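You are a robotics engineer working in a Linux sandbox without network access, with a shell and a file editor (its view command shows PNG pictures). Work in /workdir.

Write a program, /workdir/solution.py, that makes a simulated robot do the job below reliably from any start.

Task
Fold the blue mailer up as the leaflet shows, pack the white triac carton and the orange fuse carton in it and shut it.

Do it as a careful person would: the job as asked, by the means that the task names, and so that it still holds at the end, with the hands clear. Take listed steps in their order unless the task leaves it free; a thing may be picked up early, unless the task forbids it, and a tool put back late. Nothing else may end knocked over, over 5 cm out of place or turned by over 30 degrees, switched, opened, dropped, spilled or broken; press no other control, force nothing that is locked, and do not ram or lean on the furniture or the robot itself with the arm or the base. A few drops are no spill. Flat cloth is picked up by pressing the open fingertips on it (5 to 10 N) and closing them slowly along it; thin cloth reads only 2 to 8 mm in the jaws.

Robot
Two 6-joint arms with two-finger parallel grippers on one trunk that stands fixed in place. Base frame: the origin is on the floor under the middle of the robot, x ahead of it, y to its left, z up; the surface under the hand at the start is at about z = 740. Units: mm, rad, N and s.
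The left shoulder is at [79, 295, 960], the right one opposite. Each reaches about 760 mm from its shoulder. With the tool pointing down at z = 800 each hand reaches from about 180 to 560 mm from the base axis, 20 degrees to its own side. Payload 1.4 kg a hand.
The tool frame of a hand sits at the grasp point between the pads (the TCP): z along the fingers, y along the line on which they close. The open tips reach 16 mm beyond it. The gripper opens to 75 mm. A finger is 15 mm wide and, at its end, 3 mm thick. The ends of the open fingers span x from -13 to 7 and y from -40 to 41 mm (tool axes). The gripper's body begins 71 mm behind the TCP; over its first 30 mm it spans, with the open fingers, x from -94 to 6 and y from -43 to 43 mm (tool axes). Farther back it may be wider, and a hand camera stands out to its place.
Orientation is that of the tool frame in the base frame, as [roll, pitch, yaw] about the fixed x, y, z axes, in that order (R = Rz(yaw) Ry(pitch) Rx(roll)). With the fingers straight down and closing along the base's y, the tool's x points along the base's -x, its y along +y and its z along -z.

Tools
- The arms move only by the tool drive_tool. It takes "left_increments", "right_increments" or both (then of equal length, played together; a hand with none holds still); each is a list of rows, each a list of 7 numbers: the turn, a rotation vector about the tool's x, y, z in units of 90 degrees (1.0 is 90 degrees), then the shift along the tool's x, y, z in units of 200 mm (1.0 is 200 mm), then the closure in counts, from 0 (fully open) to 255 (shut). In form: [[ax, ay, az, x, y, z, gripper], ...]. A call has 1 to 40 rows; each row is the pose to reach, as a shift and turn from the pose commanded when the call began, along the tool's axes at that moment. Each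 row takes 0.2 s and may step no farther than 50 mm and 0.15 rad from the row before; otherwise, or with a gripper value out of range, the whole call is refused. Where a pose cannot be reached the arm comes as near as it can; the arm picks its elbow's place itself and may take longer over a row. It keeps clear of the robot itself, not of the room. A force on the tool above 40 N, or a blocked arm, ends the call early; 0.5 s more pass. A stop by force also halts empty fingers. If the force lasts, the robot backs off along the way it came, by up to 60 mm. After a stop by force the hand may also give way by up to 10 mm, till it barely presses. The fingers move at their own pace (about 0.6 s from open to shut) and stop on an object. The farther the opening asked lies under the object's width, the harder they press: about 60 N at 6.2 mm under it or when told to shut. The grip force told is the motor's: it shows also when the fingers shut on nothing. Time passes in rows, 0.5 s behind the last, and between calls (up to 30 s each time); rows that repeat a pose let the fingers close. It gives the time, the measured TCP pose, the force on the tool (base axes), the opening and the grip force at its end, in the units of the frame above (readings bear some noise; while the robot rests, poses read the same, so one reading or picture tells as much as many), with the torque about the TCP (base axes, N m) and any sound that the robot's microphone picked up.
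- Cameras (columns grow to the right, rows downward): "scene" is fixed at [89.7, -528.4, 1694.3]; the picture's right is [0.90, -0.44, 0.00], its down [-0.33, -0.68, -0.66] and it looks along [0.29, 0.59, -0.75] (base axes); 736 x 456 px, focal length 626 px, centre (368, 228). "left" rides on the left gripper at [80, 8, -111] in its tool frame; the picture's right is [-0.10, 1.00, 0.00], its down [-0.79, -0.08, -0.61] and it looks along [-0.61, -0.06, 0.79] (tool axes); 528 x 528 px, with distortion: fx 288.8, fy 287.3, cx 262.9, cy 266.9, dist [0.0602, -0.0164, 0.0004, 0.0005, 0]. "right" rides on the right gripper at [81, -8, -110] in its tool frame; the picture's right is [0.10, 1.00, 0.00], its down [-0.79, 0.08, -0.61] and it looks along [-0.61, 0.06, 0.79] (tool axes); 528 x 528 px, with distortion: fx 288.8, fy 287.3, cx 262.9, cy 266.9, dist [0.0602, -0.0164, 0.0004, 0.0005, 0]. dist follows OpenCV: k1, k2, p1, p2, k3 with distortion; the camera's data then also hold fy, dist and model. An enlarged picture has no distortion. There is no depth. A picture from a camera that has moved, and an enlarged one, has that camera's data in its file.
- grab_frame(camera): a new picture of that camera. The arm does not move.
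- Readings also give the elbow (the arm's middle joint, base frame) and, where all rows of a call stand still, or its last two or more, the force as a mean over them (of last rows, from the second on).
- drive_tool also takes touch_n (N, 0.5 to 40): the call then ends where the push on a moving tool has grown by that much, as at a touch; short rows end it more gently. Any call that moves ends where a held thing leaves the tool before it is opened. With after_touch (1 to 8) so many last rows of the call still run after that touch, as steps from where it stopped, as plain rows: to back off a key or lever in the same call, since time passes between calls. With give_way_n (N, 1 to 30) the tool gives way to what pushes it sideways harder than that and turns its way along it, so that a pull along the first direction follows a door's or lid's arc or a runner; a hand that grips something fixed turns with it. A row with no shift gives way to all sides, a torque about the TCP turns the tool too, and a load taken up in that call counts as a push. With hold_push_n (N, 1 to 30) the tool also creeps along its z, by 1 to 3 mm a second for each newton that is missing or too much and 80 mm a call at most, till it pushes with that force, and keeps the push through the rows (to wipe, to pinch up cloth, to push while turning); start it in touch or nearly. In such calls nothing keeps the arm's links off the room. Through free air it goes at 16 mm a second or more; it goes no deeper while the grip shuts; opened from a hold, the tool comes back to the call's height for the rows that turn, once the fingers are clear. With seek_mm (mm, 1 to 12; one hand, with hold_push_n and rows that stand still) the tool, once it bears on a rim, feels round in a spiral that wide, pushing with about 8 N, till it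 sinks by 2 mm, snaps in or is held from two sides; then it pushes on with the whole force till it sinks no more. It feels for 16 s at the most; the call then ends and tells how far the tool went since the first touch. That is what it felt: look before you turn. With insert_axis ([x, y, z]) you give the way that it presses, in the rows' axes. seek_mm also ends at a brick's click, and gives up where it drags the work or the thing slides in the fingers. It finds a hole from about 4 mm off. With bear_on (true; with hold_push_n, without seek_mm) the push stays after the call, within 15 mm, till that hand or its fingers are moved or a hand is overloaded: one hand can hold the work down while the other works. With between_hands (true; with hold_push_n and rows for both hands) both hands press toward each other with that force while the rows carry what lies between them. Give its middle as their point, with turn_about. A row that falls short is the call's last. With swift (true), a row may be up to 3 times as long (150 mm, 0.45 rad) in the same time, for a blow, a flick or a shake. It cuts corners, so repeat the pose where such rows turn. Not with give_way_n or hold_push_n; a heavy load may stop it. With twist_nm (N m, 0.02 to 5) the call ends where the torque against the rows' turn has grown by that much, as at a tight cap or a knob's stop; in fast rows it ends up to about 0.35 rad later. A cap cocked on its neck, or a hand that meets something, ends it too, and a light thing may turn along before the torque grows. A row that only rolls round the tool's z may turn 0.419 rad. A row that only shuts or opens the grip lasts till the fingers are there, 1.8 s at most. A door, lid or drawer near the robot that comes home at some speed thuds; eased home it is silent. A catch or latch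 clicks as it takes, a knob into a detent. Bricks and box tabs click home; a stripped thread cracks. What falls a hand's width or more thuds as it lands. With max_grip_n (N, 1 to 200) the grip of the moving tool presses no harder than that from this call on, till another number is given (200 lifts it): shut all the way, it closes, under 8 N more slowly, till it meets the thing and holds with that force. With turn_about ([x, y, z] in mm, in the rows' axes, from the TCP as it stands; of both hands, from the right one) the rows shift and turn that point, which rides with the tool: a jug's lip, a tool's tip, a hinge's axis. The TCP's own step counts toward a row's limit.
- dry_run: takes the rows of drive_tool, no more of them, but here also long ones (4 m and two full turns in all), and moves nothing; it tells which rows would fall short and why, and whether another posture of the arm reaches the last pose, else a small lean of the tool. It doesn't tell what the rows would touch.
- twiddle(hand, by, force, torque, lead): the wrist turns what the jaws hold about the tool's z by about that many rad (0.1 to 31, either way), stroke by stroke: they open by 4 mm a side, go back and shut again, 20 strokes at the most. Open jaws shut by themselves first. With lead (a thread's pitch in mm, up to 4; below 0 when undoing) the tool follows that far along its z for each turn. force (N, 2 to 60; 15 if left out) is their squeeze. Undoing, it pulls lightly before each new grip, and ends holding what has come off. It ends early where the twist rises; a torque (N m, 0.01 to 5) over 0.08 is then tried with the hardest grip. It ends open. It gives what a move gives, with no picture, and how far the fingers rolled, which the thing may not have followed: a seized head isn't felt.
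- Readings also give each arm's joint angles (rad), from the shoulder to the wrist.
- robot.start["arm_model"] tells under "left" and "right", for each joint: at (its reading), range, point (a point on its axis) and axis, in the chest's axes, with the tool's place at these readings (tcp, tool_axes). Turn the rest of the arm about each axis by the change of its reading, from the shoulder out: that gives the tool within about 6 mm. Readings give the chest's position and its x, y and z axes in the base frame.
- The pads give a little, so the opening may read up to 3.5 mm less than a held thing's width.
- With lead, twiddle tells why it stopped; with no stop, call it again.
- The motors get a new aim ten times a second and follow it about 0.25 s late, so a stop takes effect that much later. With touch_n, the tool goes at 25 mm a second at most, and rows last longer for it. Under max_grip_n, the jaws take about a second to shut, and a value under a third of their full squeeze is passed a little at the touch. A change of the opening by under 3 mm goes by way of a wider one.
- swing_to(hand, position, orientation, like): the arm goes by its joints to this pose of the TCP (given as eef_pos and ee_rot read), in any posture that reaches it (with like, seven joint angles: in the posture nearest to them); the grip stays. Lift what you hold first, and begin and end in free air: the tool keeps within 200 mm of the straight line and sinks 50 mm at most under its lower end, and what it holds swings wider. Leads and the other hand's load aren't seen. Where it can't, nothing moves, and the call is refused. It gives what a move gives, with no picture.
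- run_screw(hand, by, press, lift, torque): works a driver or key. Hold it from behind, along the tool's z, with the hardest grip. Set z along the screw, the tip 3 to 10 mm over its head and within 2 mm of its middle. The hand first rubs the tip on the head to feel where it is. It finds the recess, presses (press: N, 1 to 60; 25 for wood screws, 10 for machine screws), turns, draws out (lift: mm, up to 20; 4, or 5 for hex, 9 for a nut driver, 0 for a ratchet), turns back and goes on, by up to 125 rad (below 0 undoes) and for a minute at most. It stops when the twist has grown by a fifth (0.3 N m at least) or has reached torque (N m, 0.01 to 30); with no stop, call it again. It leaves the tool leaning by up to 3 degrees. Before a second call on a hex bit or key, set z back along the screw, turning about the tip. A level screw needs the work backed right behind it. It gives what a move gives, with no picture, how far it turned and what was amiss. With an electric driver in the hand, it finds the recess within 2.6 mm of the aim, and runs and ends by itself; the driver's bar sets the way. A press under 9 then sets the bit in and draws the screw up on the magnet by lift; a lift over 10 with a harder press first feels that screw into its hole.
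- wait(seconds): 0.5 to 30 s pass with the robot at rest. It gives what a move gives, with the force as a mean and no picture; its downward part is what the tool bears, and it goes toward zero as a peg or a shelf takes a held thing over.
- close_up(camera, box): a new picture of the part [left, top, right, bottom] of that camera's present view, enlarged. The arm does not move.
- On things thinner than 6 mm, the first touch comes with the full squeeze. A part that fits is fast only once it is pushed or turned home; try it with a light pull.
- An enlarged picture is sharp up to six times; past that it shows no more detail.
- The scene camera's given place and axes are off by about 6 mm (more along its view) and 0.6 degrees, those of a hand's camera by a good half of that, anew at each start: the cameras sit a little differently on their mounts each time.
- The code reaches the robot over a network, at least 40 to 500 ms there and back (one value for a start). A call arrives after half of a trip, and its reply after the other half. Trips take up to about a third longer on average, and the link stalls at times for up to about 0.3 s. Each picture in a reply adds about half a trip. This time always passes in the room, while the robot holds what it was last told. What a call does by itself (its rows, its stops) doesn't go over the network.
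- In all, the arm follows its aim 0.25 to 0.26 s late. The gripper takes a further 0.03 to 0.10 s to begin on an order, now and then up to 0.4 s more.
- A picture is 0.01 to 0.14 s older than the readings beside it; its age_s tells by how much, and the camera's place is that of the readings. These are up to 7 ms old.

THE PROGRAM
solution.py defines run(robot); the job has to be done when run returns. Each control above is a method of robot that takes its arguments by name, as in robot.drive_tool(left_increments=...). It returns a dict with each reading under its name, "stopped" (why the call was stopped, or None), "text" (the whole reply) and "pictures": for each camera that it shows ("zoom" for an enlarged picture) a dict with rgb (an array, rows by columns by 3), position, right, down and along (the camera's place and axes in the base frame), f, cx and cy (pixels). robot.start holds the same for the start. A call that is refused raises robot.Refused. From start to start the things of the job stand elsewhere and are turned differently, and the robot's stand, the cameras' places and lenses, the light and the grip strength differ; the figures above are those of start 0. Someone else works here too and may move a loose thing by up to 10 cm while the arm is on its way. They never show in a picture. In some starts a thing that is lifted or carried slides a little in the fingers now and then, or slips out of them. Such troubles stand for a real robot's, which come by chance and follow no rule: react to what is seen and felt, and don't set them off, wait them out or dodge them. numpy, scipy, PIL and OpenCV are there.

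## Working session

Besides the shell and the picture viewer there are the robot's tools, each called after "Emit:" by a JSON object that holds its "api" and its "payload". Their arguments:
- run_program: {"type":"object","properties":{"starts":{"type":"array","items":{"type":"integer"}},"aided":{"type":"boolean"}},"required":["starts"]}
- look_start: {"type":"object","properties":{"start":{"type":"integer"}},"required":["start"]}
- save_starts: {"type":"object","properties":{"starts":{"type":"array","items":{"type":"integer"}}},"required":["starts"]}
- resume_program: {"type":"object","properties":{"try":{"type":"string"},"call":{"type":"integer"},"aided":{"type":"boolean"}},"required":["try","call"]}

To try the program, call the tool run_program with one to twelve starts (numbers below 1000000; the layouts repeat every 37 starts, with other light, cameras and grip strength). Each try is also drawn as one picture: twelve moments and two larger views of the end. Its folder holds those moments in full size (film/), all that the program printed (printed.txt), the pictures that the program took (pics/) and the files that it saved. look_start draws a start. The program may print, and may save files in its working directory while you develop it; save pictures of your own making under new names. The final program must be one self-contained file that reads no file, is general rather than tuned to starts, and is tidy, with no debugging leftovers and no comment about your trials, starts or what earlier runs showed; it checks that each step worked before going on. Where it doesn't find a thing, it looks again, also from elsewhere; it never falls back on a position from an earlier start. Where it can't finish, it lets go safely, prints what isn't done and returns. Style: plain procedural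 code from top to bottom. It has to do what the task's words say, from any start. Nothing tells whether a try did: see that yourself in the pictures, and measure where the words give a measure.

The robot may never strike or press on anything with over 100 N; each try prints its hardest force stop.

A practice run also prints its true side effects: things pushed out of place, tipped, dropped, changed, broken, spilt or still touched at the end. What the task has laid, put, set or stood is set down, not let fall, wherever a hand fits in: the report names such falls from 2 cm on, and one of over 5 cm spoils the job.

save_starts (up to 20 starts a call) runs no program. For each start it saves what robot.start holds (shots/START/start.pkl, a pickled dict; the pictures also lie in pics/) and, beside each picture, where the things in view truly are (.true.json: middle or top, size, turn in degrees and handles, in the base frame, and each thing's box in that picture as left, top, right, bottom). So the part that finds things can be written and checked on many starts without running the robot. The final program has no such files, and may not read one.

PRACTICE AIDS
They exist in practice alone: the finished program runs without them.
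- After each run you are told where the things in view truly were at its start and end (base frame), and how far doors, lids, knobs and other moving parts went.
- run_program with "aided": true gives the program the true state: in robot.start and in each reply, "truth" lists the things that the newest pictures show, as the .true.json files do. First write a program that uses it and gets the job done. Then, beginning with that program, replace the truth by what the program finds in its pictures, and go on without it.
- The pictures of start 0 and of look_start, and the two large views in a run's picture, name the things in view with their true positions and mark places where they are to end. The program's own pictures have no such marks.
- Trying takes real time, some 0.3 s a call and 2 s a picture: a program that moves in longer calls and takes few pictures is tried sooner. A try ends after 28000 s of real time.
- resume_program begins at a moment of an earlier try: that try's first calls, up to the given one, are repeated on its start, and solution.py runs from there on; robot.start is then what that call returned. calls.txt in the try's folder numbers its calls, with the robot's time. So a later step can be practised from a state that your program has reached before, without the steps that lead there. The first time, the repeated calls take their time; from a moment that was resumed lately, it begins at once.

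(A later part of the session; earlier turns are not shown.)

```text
truly, parts that move: blue mailer right inner wall turns from 90 (shut) to 0 (open) degrees: 0 at the start, -0.1 to 112.2 on the way, 94.5 at the end; blue mailer right wall top turns from 90 (shut) to 0 (open) degrees: 0 at the start, -0.2 to 98.5 on the way, 84.8 at the end; blue mailer right front ear turns from 90 (shut) to 0 (open) degrees: -0 at the start, -19.5 to 152.1 on the way, 89.5 at the end; blue mailer right outer wall turns from 90 (shut) to 0 (open) degrees: -0 at the start, -0 to 90.4 on the way, 89.6 at the end; blue mailer left inner wall turns from 90 (shut) to 0 (open) degrees: 0 at the start, -0.5 to 110.2 on the way, 98.8 at the end; blue mailer right back ear turns from 90 (shut) to 0 (open) degrees: 0 at the start, -27.8 to 148.2 on the way, 89.5 at the end; blue mailer front wall turns from 90 (shut) to 0 (open) degrees: 0 at the start, 0 to 146 on the way, 86.9 at the end; blue mailer left wall top turns from 90 (shut) to 0 (open) degrees: 0 at the start, -0.2 to 97.9 on the way, 80.4 at the end
The mailer is folded, packed and shut.

start 29: the program ran to its end; ended at 921 s after 474 calls; force stops 0; side effects: none; picture: runs/079_start29/film.png
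truly, at the start (base frame, mm): blue mailer middle [453.0, -38.0, 741.0], turned -99.0 degrees; white triac carton middle [381.0, -278.0, 749.0], turned -15.0 degrees; blue mailer inside top [457.0, -38.0, 743.0], turned -99.0 degrees; orange fuse carton middle [550.0, -331.0, 749.0], turned -153.0 degrees; scorched processor middle [385.0, -375.0, 757.0], turned -90.0 degrees; chip stand middle [385.0, -375.0, 747.0], turned -90.0 degrees; blue mailer right inner wall middle [424.0, -226.0, 741.0], turned to 0.0 degrees (shut 90.0, open 0.0); blue mailer right wall top middle [430.0, -194.0, 741.0], turned to 0.0 degrees (shut 90.0, open 0.0); blue mailer right front ear middle [351.0, -138.0, 741.0], turned to -0.0 degrees (shut 90.0, open 0.0); blue mailer right outer wall middle [435.0, -160.0, 741.0], turned to -0.0 degrees (shut 90.0, open 0.0); red thumb nut middle [553.0, -420.0, 790.0], turned -90.0 degrees; blue mailer right back ear middle [521.0, -164.0, 741.0], turned to 0.0 degrees (shut 90.0, open 0.0); finned cooler middle [553.0, -470.0, 780.0], turned -90.0 degrees; scrap tray middle [385.0, -555.0, 751.0], turned -90.0 degrees; processor middle [553.0, -470.0, 764.0], turned -90.0 degrees; blue mailer front wall middle [368.0, -24.0, 741.0], turned to 0.0 degrees (shut 90.0, open 0.0)
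truly, at the end (base frame, mm): white triac carton middle [373.0, 125.0, 752.0], turned 5.0 degrees; scorched processor middle [385.0, -375.0, 757.0], turned -90.0 degrees; chip stand middle [385.0, -375.0, 747.0], turned -90.0 degrees; scrap tray middle [385.0, -555.0, 751.0], turned -90.0 degrees; blue mailer left wall top middle [363.0, 182.0, 803.0], turned to 80.9 degrees (shut 90.0, open 0.0); blue mailer left front ear middle [330.0, 179.0, 772.0], turned to 89.5 degrees (shut 90.0, open 0.0); blue mailer left outer wall middle [363.0, 185.0, 772.0], turned to 89.6 degrees (shut 90.0, open 0.0); blue mailer left inner wall middle [363.0, 178.0, 774.0], turned to 98.4 degrees (shut 90.0, open 0.0); blue mailer left lid wing middle [364.0, 173.0, 778.0], turned to 92.7 degrees (shut 90.0, open 0.0); red thumb nut middle [553.0, -420.0, 790.0], turned -90.0 degrees; finned cooler middle [553.0, -470.0, 780.0], turned -90.0 degrees; red thumb nut middle [553.0, -520.0, 790.0], turned -90.0 degrees; processor middle [553.0, -470.0, 764.0], turned -90.0 degrees; mainboard middle [545.0, -470.0, 760.0], turned -90.0 degrees; blue mailer front wall middle [313.0, 87.0, 772.0], turned to 87.0 degrees (shut 90.0, open 0.0); blue mailer lid middle [371.0, 92.0, 800.0], turned to 91.1 degrees (shut 90.0, open 0.0)
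truly, parts that move: blue mailer right inner wall turns from 90 (shut) to 0 (open) degrees: 0 at the start, 0 to 110.2 on the way, 96.8 at the end; blue mailer right wall top turns from 90 (shut) to 0 (open) degrees: 0 at the start, 0 to 98.9 on the way, 82.5 at the end; blue mailer right front ear turns from 90 (shut) to 0 (open) degrees: -0 at the start, -17.2 to 156.5 on the way, 89.5 at the end; blue mailer right outer wall turns from 90 (shut) to 0 (open) degrees: -0 at the start, -0 to 90.4 on the way, 89.6 at the end; blue mailer right back ear turns from 90 (shut) to 0 (open) degrees: 0 at the start, -26.8 to 152 on the way, 89.5 at the end; blue mailer front wall turns from 90 (shut) to 0 (open) degrees: 0 at the start, -1 to 145.3 on the way, 87 at the end; blue mailer left front ear turns from 90 (shut) to 0 (open) degrees: -0 at the start, -24.9 to 151.9 on the way, 89.5 at the end; blue mailer left wall top turns from 90 (shut) to 0 (open) degrees: 0 at the start, 0 to 98.9 on the way, 80.9 at the end
The mailer is folded, packed and shut.

start 30: the program ran to its end; ended at 903 s after 463 calls; force stops 0; side effects: none; picture: runs/079_start30/film.png
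truly, at the start (base frame, mm): blue mailer middle [387.0, 93.0, 741.0], turned -91.0 degrees; white triac carton middle [534.0, -220.0, 749.0], turned -100.0 degrees; blue mailer inside top [391.0, 92.0, 743.0], turned -91.0 degrees; orange fuse carton middle [538.0, -118.0, 749.0], turned 150.0 degrees; blue mailer front wall middle [300.0, 94.0, 741.0], turned to -0.0 degrees (shut 90.0, open 0.0); blue mailer right front ear middle [299.0, -21.0, 741.0], turned to -0.0 degrees (shut 90.0, open 0.0); blue mailer left front ear middle [303.0, 209.0, 741.0], turned to -0.0 degrees (shut 90.0, open 0.0); scrap tray middle [385.0, -505.0, 751.0], turned -90.0 degrees; scorched processor middle [385.0, -325.0, 757.0], turned -90.0 degrees; blue mailer right outer wall middle [385.0, -31.0, 741.0], turned to -0.0 degrees (shut 90.0, open 0.0); blue mailer left outer wall middle [389.0, 217.0, 741.0], turned to -0.0 degrees (shut 90.0, open 0.0); chip stand middle [385.0, -325.0, 747.0], turned -90.0 degrees; blue mailer right wall top middle [384.0, -65.0, 741.0], turned to 0.0 degrees (shut 90.0, open 0.0); blue mailer left wall top middle [390.0, 250.0, 741.0], turned to 0.0 degrees (shut 90.0, open 0.0); blue mailer back wall middle [474.0, 91.0, 741.0], turned to -0.0 degrees (shut 90.0, open 0.0); blue mailer right inner wall middle [383.0, -99.0, 741.0], turned to 0.0 degrees (shut 90.0, open 0.0)
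truly, at the end (base frame, mm): white triac carton middle [370.0, 157.0, 752.0], turned -174.0 degrees; scorched processor middle [385.0, -325.0, 757.0], turned -90.0 degrees; scrap tray middle [385.0, -505.0, 751.0], turned -90.0 degrees; chip stand middle [385.0, -325.0, 747.0], turned -90.0 degrees; blue mailer left wall top middle [363.0, 216.0, 803.0], turned to 80.0 degrees (shut 90.0, open 0.0); blue mailer left front ear middle [330.0, 213.0, 772.0], turned to 89.5 degrees (shut 90.0, open 0.0); blue mailer left outer wall middle [362.0, 219.0, 772.0], turned to 89.6 degrees (shut 90.0, open 0.0); blue mailer left inner wall middle [363.0, 212.0, 774.0], turned to 99.3 degrees (shut 90.0, open 0.0); blue mailer left lid wing middle [367.0, 208.0, 778.0], turned to 90.8 degrees (shut 90.0, open 0.0); red thumb nut middle [553.0, -370.0, 790.0], turned -90.0 degrees; red thumb nut middle [553.0, -470.0, 790.0], turned -90.0 degrees; finned cooler middle [553.0, -420.0, 780.0], turned -90.0 degrees; processor middle [553.0, -420.0, 764.0], turned -90.0 degrees; mainboard middle [545.0, -420.0, 760.0], turned -90.0 degrees; blue mailer lid middle [374.0, 126.0, 800.0], turned to 93.7 degrees (shut 90.0, open 0.0); blue mailer front wall middle [314.0, 121.0, 772.0], turned to 87.4 degrees (shut 90.0, open 0.0)
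truly, parts that move: blue mailer front wall turns from 90 (shut) to 0 (open) degrees: -0 at the start, -0 to 145.4 on the way, 87.4 at the end; blue mailer right front ear turns from 90 (shut) to 0 (open) degrees: -0 at the start, -16.7 to 155.8 on the way, 89.5 at the end; blue mailer left front ear turns from 90 (shut) to 0 (open) degrees: -0 at the start, -25.2 to 150.6 on the way, 89.5 at the end; blue mailer right outer wall turns from 90 (shut) to 0 (open) degrees: -0 at the start, -0 to 90.4 on the way, 89.5 at the end; blue mailer left outer wall turns from 90 (shut) to 0 (open) degrees: -0 at the start, -0.2 to 90.4 on the way, 89.6 at the end; blue mailer right wall top turns from 90 (shut) to 0 (open) degrees: 0 at the start, -0.1 to 98.7 on the way, 92.8 at the end; blue mailer left wall top turns from 90 (shut) to 0 (open) degrees: 0 at the start, 0 to 98.2 on the way, 80 at the end; blue mailer back wall turns from 90 (shut) to 0 (open) degrees: -0 at the start, -0 to 146.6 on the way, 88.7 at the end
The mailer is folded, packed and shut.

start 31: the program ran to its end; ended at 1046 s after 462 calls; force stops 0; side effects: none; picture: runs/079_start31/film.png
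truly, at the start (base frame, mm): blue mailer middle [481.0, 144.0, 741.0], turned -62.0 degrees; white triac carton middle [555.0, -137.0, 749.0], turned -62.0 degrees; blue mailer inside top [484.0, 146.0, 743.0], turned -62.0 degrees; orange fuse carton middle [644.0, -142.0, 749.0], turned 79.0 degrees; blue mailer left front ear middle [351.0, 206.0, 741.0], turned to -0.0 degrees (shut 90.0, open 0.0); blue mailer front wall middle [404.0, 104.0, 741.0], turned to 0.0 degrees (shut 90.0, open 0.0); blue mailer left outer wall middle [423.0, 254.0, 741.0], turned to -0.0 degrees (shut 90.0, open 0.0); blue mailer left wall top middle [407.0, 284.0, 741.0], turned to 0.0 degrees (shut 90.0, open 0.0); scrap tray middle [435.0, -405.0, 751.0], turned -90.0 degrees; cartridge fuse middle [469.0, -580.0, 751.0], turned -90.0 degrees; blue mailer left inner wall middle [391.0, 313.0, 741.0], turned to 0.0 degrees (shut 90.0, open 0.0); fuse rest middle [490.0, -580.0, 745.0], turned -90.0 degrees; cartridge fuse middle [513.0, -580.0, 751.0], turned -90.0 degrees; blue mailer left back ear middle [502.0, 286.0, 741.0], turned to 0.0 degrees (shut 90.0, open 0.0); ring choke middle [465.0, -650.0, 746.0], turned -90.0 degrees; blue mailer right front ear middle [459.0, 2.0, 741.0], turned to -0.0 degrees (shut 90.0, open 0.0)
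truly, at the end (base frame, mm): white triac carton middle [405.0, 149.0, 752.0], turned 3.0 degrees; scrap tray middle [435.0, -405.0, 751.0], turned -90.0 degrees; blue mailer left wall top middle [396.0, 205.0, 803.0], turned to 81.6 degrees (shut 90.0, open 0.0); blue mailer left front ear middle [364.0, 202.0, 772.0], turned to 89.5 degrees (shut 90.0, open 0.0); blue mailer left outer wall middle [396.0, 208.0, 772.0], turned to 89.6 degrees (shut 90.0, open 0.0); blue mailer left inner wall middle [397.0, 201.0, 773.0], turned to 97.6 degrees (shut 90.0, open 0.0); blue mailer left lid wing middle [398.0, 197.0, 778.0], turned to 89.0 degrees (shut 90.0, open 0.0); scorched processor middle [435.0, -225.0, 757.0], turned -90.0 degrees; chip stand middle [435.0, -225.0, 747.0], turned -90.0 degrees; cartridge fuse middle [469.0, -580.0, 751.0], turned -90.0 degrees; fuse rest middle [490.0, -580.0, 745.0], turned -90.0 degrees; cartridge fuse middle [513.0, -580.0, 751.0], turned -90.0 degrees; ring choke middle [465.0, -650.0, 746.0], turned -90.0 degrees; blue mailer front wall middle [345.0, 110.0, 772.0], turned to 87.1 degrees (shut 90.0, open 0.0); blue mailer tuck flap middle [349.0, 111.0, 771.0], turned to 88.5 degrees (shut 90.0, open 0.0); blue mailer lid middle [403.0, 115.0, 800.0], turned to 91.1 degrees (shut 90.0, open 0.0)
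truly, parts that move: blue mailer left front ear turns from 90 (shut) to 0 (open) degrees: -0 at the start, -27.9 to 155.3 on the way, 89.5 at the end; blue mailer front wall turns from 90 (shut) to 0 (open) degrees: 0 at the start, -1.3 to 146.5 on the way, 87.1 at the end; blue mailer left outer wall turns from 90 (shut) to 0 (open) degrees: -0 at the start, -0 to 90.4 on the way, 89.6 at the end; blue mailer left wall top turns from 90 (shut) to 0 (open) degrees: 0 at the start, 0 to 98.6 on the way, 81.6 at the end; blue mailer left inner wall turns from 90 (shut) to 0 (open) degrees: 0 at the start, 0 to 112.1 on the way, 97.6 at the end; blue mailer left back ear turns from 90 (shut) to 0 (open) degrees: 0 at the start, -26.4 to 154.6 on the way, 89.5 at the end; blue mailer right front ear turns from 90 (shut) to 0 (open) degrees: -0 at the start, -21.1 to 156.6 on the way, 89.5 at the end; blue mailer back wall turns from 90 (shut) to 0 (open) degrees: -0 at the start, -0 to 147.2 on the way, 91.3 at the end
The mailer is folded, packed and shut.

start 32: the program ran to its end; ended at 880 s after 458 calls; force stops 0; side effects: none; picture: runs/079_start32/film.png
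truly, at the start (base frame, mm): blue mailer middle [450.0, 60.0, 741.0], turned -106.0 degrees; white triac carton middle [604.0, -218.0, 749.0], turned -166.0 degrees; blue mailer inside top [454.0, 58.0, 743.0], turned -106.0 degrees; orange fuse carton middle [424.0, -283.0, 749.0], turned 105.0 degrees; scrap tray middle [385.0, -555.0, 751.0], turned -90.0 degrees; scorched processor middle [385.0, -375.0, 757.0], turned -90.0 degrees; chip stand middle [385.0, -375.0, 747.0], turned -90.0 degrees; blue mailer left inner wall middle [502.0, 243.0, 741.0], turned to 0.0 degrees (shut 90.0, open 0.0); blue mailer left front ear middle [399.0, 193.0, 741.0], turned to -0.0 degrees (shut 90.0, open 0.0); blue mailer left wall top middle [493.0, 211.0, 741.0], turned to 0.0 degrees (shut 90.0, open 0.0); blue mailer left outer wall middle [484.0, 179.0, 741.0], turned to -0.0 degrees (shut 90.0, open 0.0); red thumb nut middle [553.0, -520.0, 790.0], turned -90.0 degrees; red thumb nut middle [553.0, -420.0, 790.0], turned -90.0 degrees; finned cooler middle [553.0, -470.0, 780.0], turned -90.0 degrees; cartridge fuse middle [419.0, -730.0, 751.0], turned -90.0 degrees; processor middle [553.0, -470.0, 764.0], turned -90.0 degrees
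truly, at the end (base frame, mm): white triac carton middle [375.0, 141.0, 752.0], turned -175.0 degrees; scorched processor middle [385.0, -375.0, 757.0], turned -90.0 degrees; chip stand middle [385.0, -375.0, 747.0], turned -90.0 degrees; scrap tray middle [385.0, -555.0, 751.0], turned -90.0 degrees; blue mailer left wall top middle [368.0, 196.0, 803.0], turned to 85.2 degrees (shut 90.0, open 0.0); blue mailer left front ear middle [335.0, 193.0, 772.0], turned to 89.5 degrees (shut 90.0, open 0.0); blue mailer left outer wall middle [367.0, 199.0, 772.0], turned to 89.5 degrees (shut 90.0, open 0.0); blue mailer left inner wall middle [368.0, 192.0, 773.0], turned to 94.1 degrees (shut 90.0, open 0.0); blue mailer left lid wing middle [373.0, 187.0, 778.0], turned to 91.0 degrees (shut 90.0, open 0.0); red thumb nut middle [553.0, -420.0, 790.0], turned -90.0 degrees; finned cooler middle [553.0, -470.0, 780.0], turned -90.0 degrees; red thumb nut middle [553.0, -520.0, 790.0], turned -90.0 degrees; processor middle [553.0, -470.0, 764.0], turned -90.0 degrees; mainboard middle [545.0, -470.0, 760.0], turned -90.0 degrees; blue mailer lid middle [380.0, 106.0, 800.0], turned to 94.9 degrees (shut 90.0, open 0.0); blue mailer front wall middle [318.0, 101.0, 772.0], turned to 87.2 degrees (shut 90.0, open 0.0)
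truly, parts that move: blue mailer left inner wall turns from 90 (shut) to 0 (open) degrees: 0 at the start, -0.3 to 111.8 on the way, 94.1 at the end; blue mailer left front ear turns from 90 (shut) to 0 (open) degrees: -0 at the start, -25.2 to 153.5 on the way, 89.5 at the end; blue mailer left wall top turns from 90 (shut) to 0 (open) degrees: 0 at the start, 0 to 98.7 on the way, 85.2 at the end; blue mailer left outer wall turns from 90 (shut) to 0 (open) degrees: -0 at the start, -0 to 90.4 on the way, 89.5 at the end; blue mailer right inner wall turns from 90 (shut) to 0 (open) degrees: 0 at the start, -0.2 to 110.1 on the way, 98.5 at the end; blue mailer front wall turns from 90 (shut) to 0 (open) degrees: 0 at the start, -0.5 to 145.5 on the way, 87.2 at the end; blue mailer back wall turns from 90 (shut) to 0 (open) degrees: -0 at the start, -0 to 147.7 on the way, 87.4 at the end; blue mailer left back ear turns from 90 (shut) to 0 (open) degrees: 0 at the start, -27.8 to 154.8 on the way, 89.5 at the end
The mailer is folded, packed and shut.

start 33: the program ran to its end; ended at 1068 s after 511 calls; force stops 0; side effects: none; picture: runs/079_start33/film.png
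truly, at the start (base frame, mm): blue mailer middle [460.0, 43.0, 741.0], turned -97.0 degrees; white triac carton middle [625.0, -217.0, 749.0], turned -134.0 degrees; blue mailer inside top [464.0, 43.0, 743.0], turned -97.0 degrees; orange fuse carton middle [353.0, -139.0, 749.0], turned 102.0 degrees; scorched processor middle [385.0, -275.0, 757.0], turned -90.0 degrees; chip stand middle [385.0, -275.0, 747.0], turned -90.0 degrees; blue mailer right inner wall middle [435.0, -146.0, 741.0], turned to 0.0 degrees (shut 90.0, open 0.0); blue mailer right wall top middle [440.0, -113.0, 741.0], turned to 0.0 degrees (shut 90.0, open 0.0); blue mailer right front ear middle [360.0, -60.0, 741.0], turned to -0.0 degrees (shut 90.0, open 0.0); blue mailer right outer wall middle [444.0, -80.0, 741.0], turned to -0.0 degrees (shut 90.0, open 0.0); red thumb nut middle [553.0, -320.0, 790.0], turned -90.0 degrees; finned cooler middle [553.0, -370.0, 780.0], turned -90.0 degrees; scrap tray middle [385.0, -455.0, 751.0], turned -90.0 degrees; blue mailer right back ear middle [530.0, -82.0, 741.0], turned to 0.0 degrees (shut 90.0, open 0.0); blue mailer left inner wall middle [484.0, 233.0, 741.0], turned to 0.0 degrees (shut 90.0, open 0.0); red thumb nut middle [553.0, -420.0, 790.0], turned -90.0 degrees
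truly, at the end (base frame, mm): white triac carton middle [373.0, 155.0, 752.0], turned -177.0 degrees; scrap tray middle [385.0, -455.0, 751.0], turned -90.0 degrees; scorched processor middle [385.0, -275.0, 757.0], turned -90.0 degrees; blue mailer left wall top middle [363.0, 211.0, 803.0], turned to 80.2 degrees (shut 90.0, open 0.0); blue mailer left front ear middle [330.0, 211.0, 772.0], turned to 89.5 degrees (shut 90.0, open 0.0); chip stand middle [385.0, -275.0, 747.0], turned -90.0 degrees; blue mailer left outer wall middle [363.0, 215.0, 772.0], turned to 89.6 degrees (shut 90.0, open 0.0); blue mailer left inner wall middle [363.0, 208.0, 774.0], turned to 99.0 degrees (shut 90.0, open 0.0); blue mailer left lid wing middle [368.0, 204.0, 778.0], turned to 89.0 degrees (shut 90.0, open 0.0); cartridge fuse middle [419.0, -630.0, 751.0], turned -90.0 degrees; blue mailer front wall middle [305.0, 121.0, 772.0], turned to 87.3 degrees (shut 90.0, open 0.0); blue mailer tuck flap middle [312.0, 121.0, 771.0], turned to 83.6 degrees (shut 90.0, open 0.0); red thumb nut middle [553.0, -420.0, 790.0], turned -90.0 degrees; fuse rest middle [440.0, -630.0, 745.0], turned -90.0 degrees; blue mailer lid middle [368.0, 121.0, 800.0], turned to 95.4 degrees (shut 90.0, open 0.0); finned cooler middle [553.0, -370.0, 780.0], turned -90.0 degrees
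truly, parts that move: blue mailer right inner wall turns from 90 (shut) to 0 (open) degrees: 0 at the start, -0.1 to 110.5 on the way, 86.3 at the end; blue mailer right wall top turns from 90 (shut) to 0 (open) degrees: 0 at the start, -0.1 to 98.4 on the way, 93 at the end; blue mailer right front ear turns from 90 (shut) to 0 (open) degrees: -0 at the start, -17.7 to 153.4 on the way, 89.5 at the end; blue mailer right outer wall turns from 90 (shut) to 0 (open) degrees: -0 at the start, -0.1 to 90.4 on the way, 89.5 at the end; blue mailer right back ear turns from 90 (shut) to 0 (open) degrees: 0 at the start, -21.8 to 151 on the way, 89.5 at the end; blue mailer left inner wall turns from 90 (shut) to 0 (open) degrees: 0 at the start, 0 to 110.4 on the way, 99 at the end; blue mailer left front ear turns from 90 (shut) to 0 (open) degrees: -0 at the start, -21.5 to 156.7 on the way, 89.5 at the end; blue mailer front wall turns from 90 (shut) to 0 (open) degrees: 0 at the start, -0.3 to 144.1 on the way, 87.3 at the end
The mailer is folded, packed and shut.

start 34: the program ran to its end; ended at 1427 s after 577 calls; force stops 3, the hardest at 40 N; side effects: none; picture: runs/079_start34/film.png
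truly, at the start (base frame, mm): blue mailer middle [486.0, 173.0, 741.0], turned -78.0 degrees; white triac carton middle [441.0, -87.0, 749.0], turned 144.0 degrees; blue mailer inside top [490.0, 174.0, 743.0], turned -78.0 degrees; orange fuse carton middle [711.0, -6.0, 749.0], turned -4.0 degrees; blue mailer left front ear middle [378.0, 268.0, 741.0], turned to -0.0 degrees (shut 90.0, open 0.0); blue mailer front wall middle [401.0, 155.0, 741.0], turned to 0.0 degrees (shut 90.0, open 0.0); blue mailer left outer wall middle [460.0, 294.0, 741.0], turned to -0.0 degrees (shut 90.0, open 0.0); blue mailer left wall top middle [453.0, 327.0, 741.0], turned to 0.0 degrees (shut 90.0, open 0.0); blue mailer right front ear middle [426.0, 43.0, 741.0], turned to -0.0 degrees (shut 90.0, open 0.0); blue mailer left inner wall middle [446.0, 360.0, 741.0], turned to 0.0 degrees (shut 90.0, open 0.0); scrap tray middle [435.0, -355.0, 751.0], turned -90.0 degrees; blue mailer right outer wall middle [512.0, 52.0, 741.0], turned to -0.0 degrees (shut 90.0, open 0.0); cartridge fuse middle [469.0, -530.0, 751.0], turned -90.0 degrees; blue mailer left back ear middle [546.0, 303.0, 741.0], turned to 0.0 degrees (shut 90.0, open 0.0); blue mailer back wall middle [571.0, 191.0, 741.0], turned to -0.0 degrees (shut 90.0, open 0.0); fuse rest middle [490.0, -530.0, 745.0], turned -90.0 degrees
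truly, at the end (base frame, mm): blue mailer middle [401.0, 120.0, 741.0], turned -88.0 degrees; white triac carton middle [404.0, 151.0, 752.0], turned -177.0 degrees; blue mailer inside top [405.0, 121.0, 743.0], turned -88.0 degrees; orange fuse carton middle [713.0, -6.0, 749.0], turned -4.0 degrees; scrap tray middle [435.0, -355.0, 751.0], turned -90.0 degrees; blue mailer left wall top middle [398.0, 211.0, 803.0], turned to 83.8 degrees (shut 90.0, open 0.0); blue mailer left front ear middle [365.0, 209.0, 772.0], turned to 89.5 degrees (shut 90.0, open 0.0); blue mailer left lid wing middle [463.0, 228.0, 858.0], turned to 0.2 degrees (shut 90.0, open 0.0); blue mailer left outer wall middle [398.0, 214.0, 772.0], turned to 89.5 degrees (shut 90.0, open 0.0); cartridge fuse middle [469.0, -530.0, 751.0], turned -90.0 degrees; blue mailer left inner wall middle [398.0, 207.0, 773.0], turned to 95.5 degrees (shut 90.0, open 0.0); fuse rest middle [490.0, -530.0, 745.0], turned -90.0 degrees; ring choke middle [465.0, -600.0, 746.0], turned -90.0 degrees; cartridge fuse middle [513.0, -530.0, 751.0], turned -90.0 degrees; scorched processor middle [435.0, -175.0, 757.0], turned -90.0 degrees; blue mailer front wall middle [343.0, 118.0, 772.0], turned to 86.8 degrees (shut 90.0, open 0.0)
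truly, parts that move: blue mailer left front ear turns from 90 (shut) to 0 (open) degrees: -0 at the start, -27.4 to 156.4 on the way, 89.5 at the end; blue mailer front wall turns from 90 (shut) to 0 (open) degrees: 0 at the start, -1 to 146.2 on the way, 86.8 at the end; blue mailer left outer wall turns from 90 (shut) to 0 (open) degrees: -0 at the start, -1 to 90.4 on the way, 89.5 at the end; blue mailer left wall top turns from 90 (shut) to 0 (open) degrees: 0 at the start, 0 to 99.3 on the way, 83.8 at the end; blue mailer right front ear turns from 90 (shut) to 0 (open) degrees: -0 at the start, -20.8 to 155.3 on the way, 89.5 at the end; blue mailer left inner wall turns from 90 (shut) to 0 (open) degrees: 0 at the start, 0 to 109.4 on the way, 95.5 at the end; blue mailer right outer wall turns from 90 (shut) to 0 (open) degrees: -0 at the start, -0 to 90.4 on the way, 89.6 at the end; blue mailer left back ear turns from 90 (shut) to 0 (open) degrees: 0 at the start, -27.8 to 147.1 on the way, 89.5 at the end
Not done: pack the cartons, shut the lid (the cartons could not be put where they can be gripped).

start 35: the program ran to its end; ended at 920 s after 455 calls; force stops 0; side effects: none; picture: runs/079_start35/film.png
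truly, at the start (base frame, mm): blue mailer middle [435.0, 152.0, 741.0], turned -91.0 degrees; white triac carton middle [432.0, -180.0, 749.0], turned -74.0 degrees; blue mailer inside top [439.0, 152.0, 743.0], turned -91.0 degrees; orange fuse carton middle [639.0, -191.0, 749.0], turned -147.0 degrees; scrap tray middle [385.0, -455.0, 751.0], turned -90.0 degrees; cartridge fuse middle [419.0, -630.0, 751.0], turned -90.0 degrees; fuse rest middle [440.0, -630.0, 745.0], turned -90.0 degrees; cartridge fuse middle [463.0, -630.0, 751.0], turned -90.0 degrees; red thumb nut middle [553.0, -420.0, 790.0], turned -90.0 degrees; ring choke middle [415.0, -700.0, 746.0], turned -90.0 degrees; scorched processor middle [385.0, -275.0, 757.0], turned -90.0 degrees; finned cooler middle [553.0, -370.0, 780.0], turned -90.0 degrees; ring choke middle [475.0, -700.0, 746.0], turned -90.0 degrees; chip stand middle [385.0, -275.0, 747.0], turned -90.0 degrees; mainboard middle [545.0, -370.0, 760.0], turned -90.0 degrees; blue mailer left inner wall middle [438.0, 343.0, 741.0], turned to 0.0 degrees (shut 90.0, open 0.0)
truly, at the end (base frame, mm): scrap tray middle [385.0, -455.0, 751.0], turned -90.0 degrees; scorched processor middle [385.0, -275.0, 757.0], turned -90.0 degrees; chip stand middle [385.0, -275.0, 747.0], turned -90.0 degrees; blue mailer left wall top middle [368.0, 214.0, 803.0], turned to 80.2 degrees (shut 90.0, open 0.0); blue mailer left front ear middle [335.0, 211.0, 772.0], turned to 89.5 degrees (shut 90.0, open 0.0); blue mailer left outer wall middle [368.0, 217.0, 772.0], turned to 89.6 degrees (shut 90.0, open 0.0); blue mailer left inner wall middle [369.0, 210.0, 774.0], turned to 99.0 degrees (shut 90.0, open 0.0); blue mailer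 left lid wing middle [370.0, 205.0, 778.0], turned to 91.9 degrees (shut 90.0, open 0.0); cartridge fuse middle [419.0, -630.0, 751.0], turned -90.0 degrees; red thumb nut middle [553.0, -420.0, 790.0], turned -90.0 degrees; finned cooler middle [553.0, -370.0, 780.0], turned -90.0 degrees; fuse rest middle [440.0, -630.0, 745.0], turned -90.0 degrees; red thumb nut middle [553.0, -320.0, 790.0], turned -90.0 degrees; processor middle [553.0, -370.0, 764.0], turned -90.0 degrees; mainboard middle [545.0, -370.0, 760.0], turned -90.0 degrees; cartridge fuse middle [463.0, -630.0, 751.0], turned -90.0 degrees
truly, parts that move: blue mailer left inner wall turns from 90 (shut) to 0 (open) degrees: 0 at the start, 0 to 109.7 on the way, 99 at the end; blue mailer left front ear turns from 90 (shut) to 0 (open) degrees: -0 at the start, -24.1 to 151.9 on the way, 89.5 at the end; blue mailer left wall top turns from 90 (shut) to 0 (open) degrees: 0 at the start, 0 to 97.9 on the way, 80.2 at the end; blue mailer front wall turns from 90 (shut) to 0 (open) degrees: 0 at the start, -0.1 to 145 on the way, 87.1 at the end; blue mailer right outer wall turns from 90 (shut) to 0 (open) degrees: -0 at the start, -0 to 90.4 on the way, 89.6 at the end; blue mailer right front ear turns from 90 (shut) to 0 (open) degrees: -0 at the start, -15.4 to 152.6 on the way, 89.5 at the end; blue mailer back wall turns from 90 (shut) to 0 (open) degrees: -0 at the start, -0 to 147.9 on the way, 91.3 at the end; blue mailer right wall top turns from 90 (shut) to 0 (open) degrees: 0 at the start, 0 to 98.8 on the way, 83.3 at the end
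The mailer is folded, packed and shut.

start 36: the program ran to its end; ended at 1061 s after 473 calls; force stops 1, the hardest at 40 N; side effects: none; picture: runs/079_start36/film.png
truly, at the start (base frame, mm): blue mailer middle [358.0, 70.0, 741.0], turned -92.0 degrees; white triac carton middle [273.0, -193.0, 749.0], turned -74.0 degrees; blue mailer inside top [362.0, 69.0, 743.0], turned -92.0 degrees; orange fuse carton middle [462.0, -218.0, 749.0], turned -87.0 degrees; blue mailer front wall middle [271.0, 73.0, 741.0], turned to 0.0 degrees (shut 90.0, open 0.0); scrap tray middle [285.0, -505.0, 751.0], turned -90.0 degrees; blue mailer left front ear middle [276.0, 187.0, 741.0], turned to -0.0 degrees (shut 90.0, open 0.0); blue mailer right front ear middle [268.0, -42.0, 741.0], turned to -0.0 degrees (shut 90.0, open 0.0); blue mailer left outer wall middle [362.0, 193.0, 741.0], turned to -0.0 degrees (shut 90.0, open 0.0); red thumb nut middle [453.0, -470.0, 790.0], turned -90.0 degrees; blue mailer right outer wall middle [353.0, -54.0, 741.0], turned to -0.0 degrees (shut 90.0, open 0.0); scorched processor middle [285.0, -325.0, 757.0], turned -90.0 degrees; chip stand middle [285.0, -325.0, 747.0], turned -90.0 degrees; blue mailer left wall top middle [363.0, 227.0, 741.0], turned to 0.0 degrees (shut 90.0, open 0.0); blue mailer back wall middle [445.0, 67.0, 741.0], turned to -0.0 degrees (shut 90.0, open 0.0); finned cooler middle [453.0, -420.0, 780.0], turned -90.0 degrees
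truly, at the end (base frame, mm): white triac carton middle [363.0, 162.0, 752.0], turned -177.0 degrees; scorched processor middle [285.0, -325.0, 757.0], turned -90.0 degrees; scrap tray middle [285.0, -505.0, 751.0], turned -90.0 degrees; chip stand middle [285.0, -325.0, 747.0], turned -90.0 degrees; red thumb nut middle [453.0, -370.0, 790.0], turned -90.0 degrees; red thumb nut middle [453.0, -470.0, 790.0], turned -90.0 degrees; finned cooler middle [453.0, -420.0, 780.0], turned -90.0 degrees; processor middle [453.0, -420.0, 764.0], turned -90.0 degrees; mainboard middle [445.0, -420.0, 760.0], turned -90.0 degrees; blue mailer left wall top middle [358.0, 219.0, 803.0], turned to 80.7 degrees (shut 90.0, open 0.0); blue mailer left front ear middle [325.0, 217.0, 772.0], turned to 89.5 degrees (shut 90.0, open 0.0); blue mailer left outer wall middle [358.0, 223.0, 772.0], turned to 89.6 degrees (shut 90.0, open 0.0); blue mailer left lid wing middle [357.0, 211.0, 785.0], turned to 91.1 degrees (shut 90.0, open 0.0); blue mailer left inner wall middle [359.0, 215.0, 774.0], turned to 98.5 degrees (shut 90.0, open 0.0); cartridge fuse middle [319.0, -680.0, 751.0], turned -90.0 degrees; fuse rest middle [340.0, -680.0, 745.0], turned -90.0 degrees
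truly, parts that move: blue mailer front wall turns from 90 (shut) to 0 (open) degrees: 0 at the start, 0 to 145.6 on the way, 86.9 at the end; blue mailer left front ear turns from 90 (shut) to 0 (open) degrees: -0 at the start, -25.7 to 154.5 on the way, 89.5 at the end; blue mailer right front ear turns from 90 (shut) to 0 (open) degrees: -0 at the start, -17.5 to 152.4 on the way, 89.5 at the end; blue mailer left outer wall turns from 90 (shut) to 0 (open) degrees: -0 at the start, -0 to 90.4 on the way, 89.6 at the end; blue mailer right outer wall turns from 90 (shut) to 0 (open) degrees: -0 at the start, -0 to 90.4 on the way, 89.6 at the end; blue mailer left wall top turns from 90 (shut) to 0 (open) degrees: 0 at the start, 0 to 99 on the way, 80.7 at the end; blue mailer back wall turns from 90 (shut) to 0 (open) degrees: -0 at the start, -0 to 148 on the way, 90.7 at the end; blue mailer left back ear turns from 90 (shut) to 0 (open) degrees: 0 at the start, -27.8 to 152.8 on the way, 89.5 at the end
The mailer is folded, packed and shut.
```

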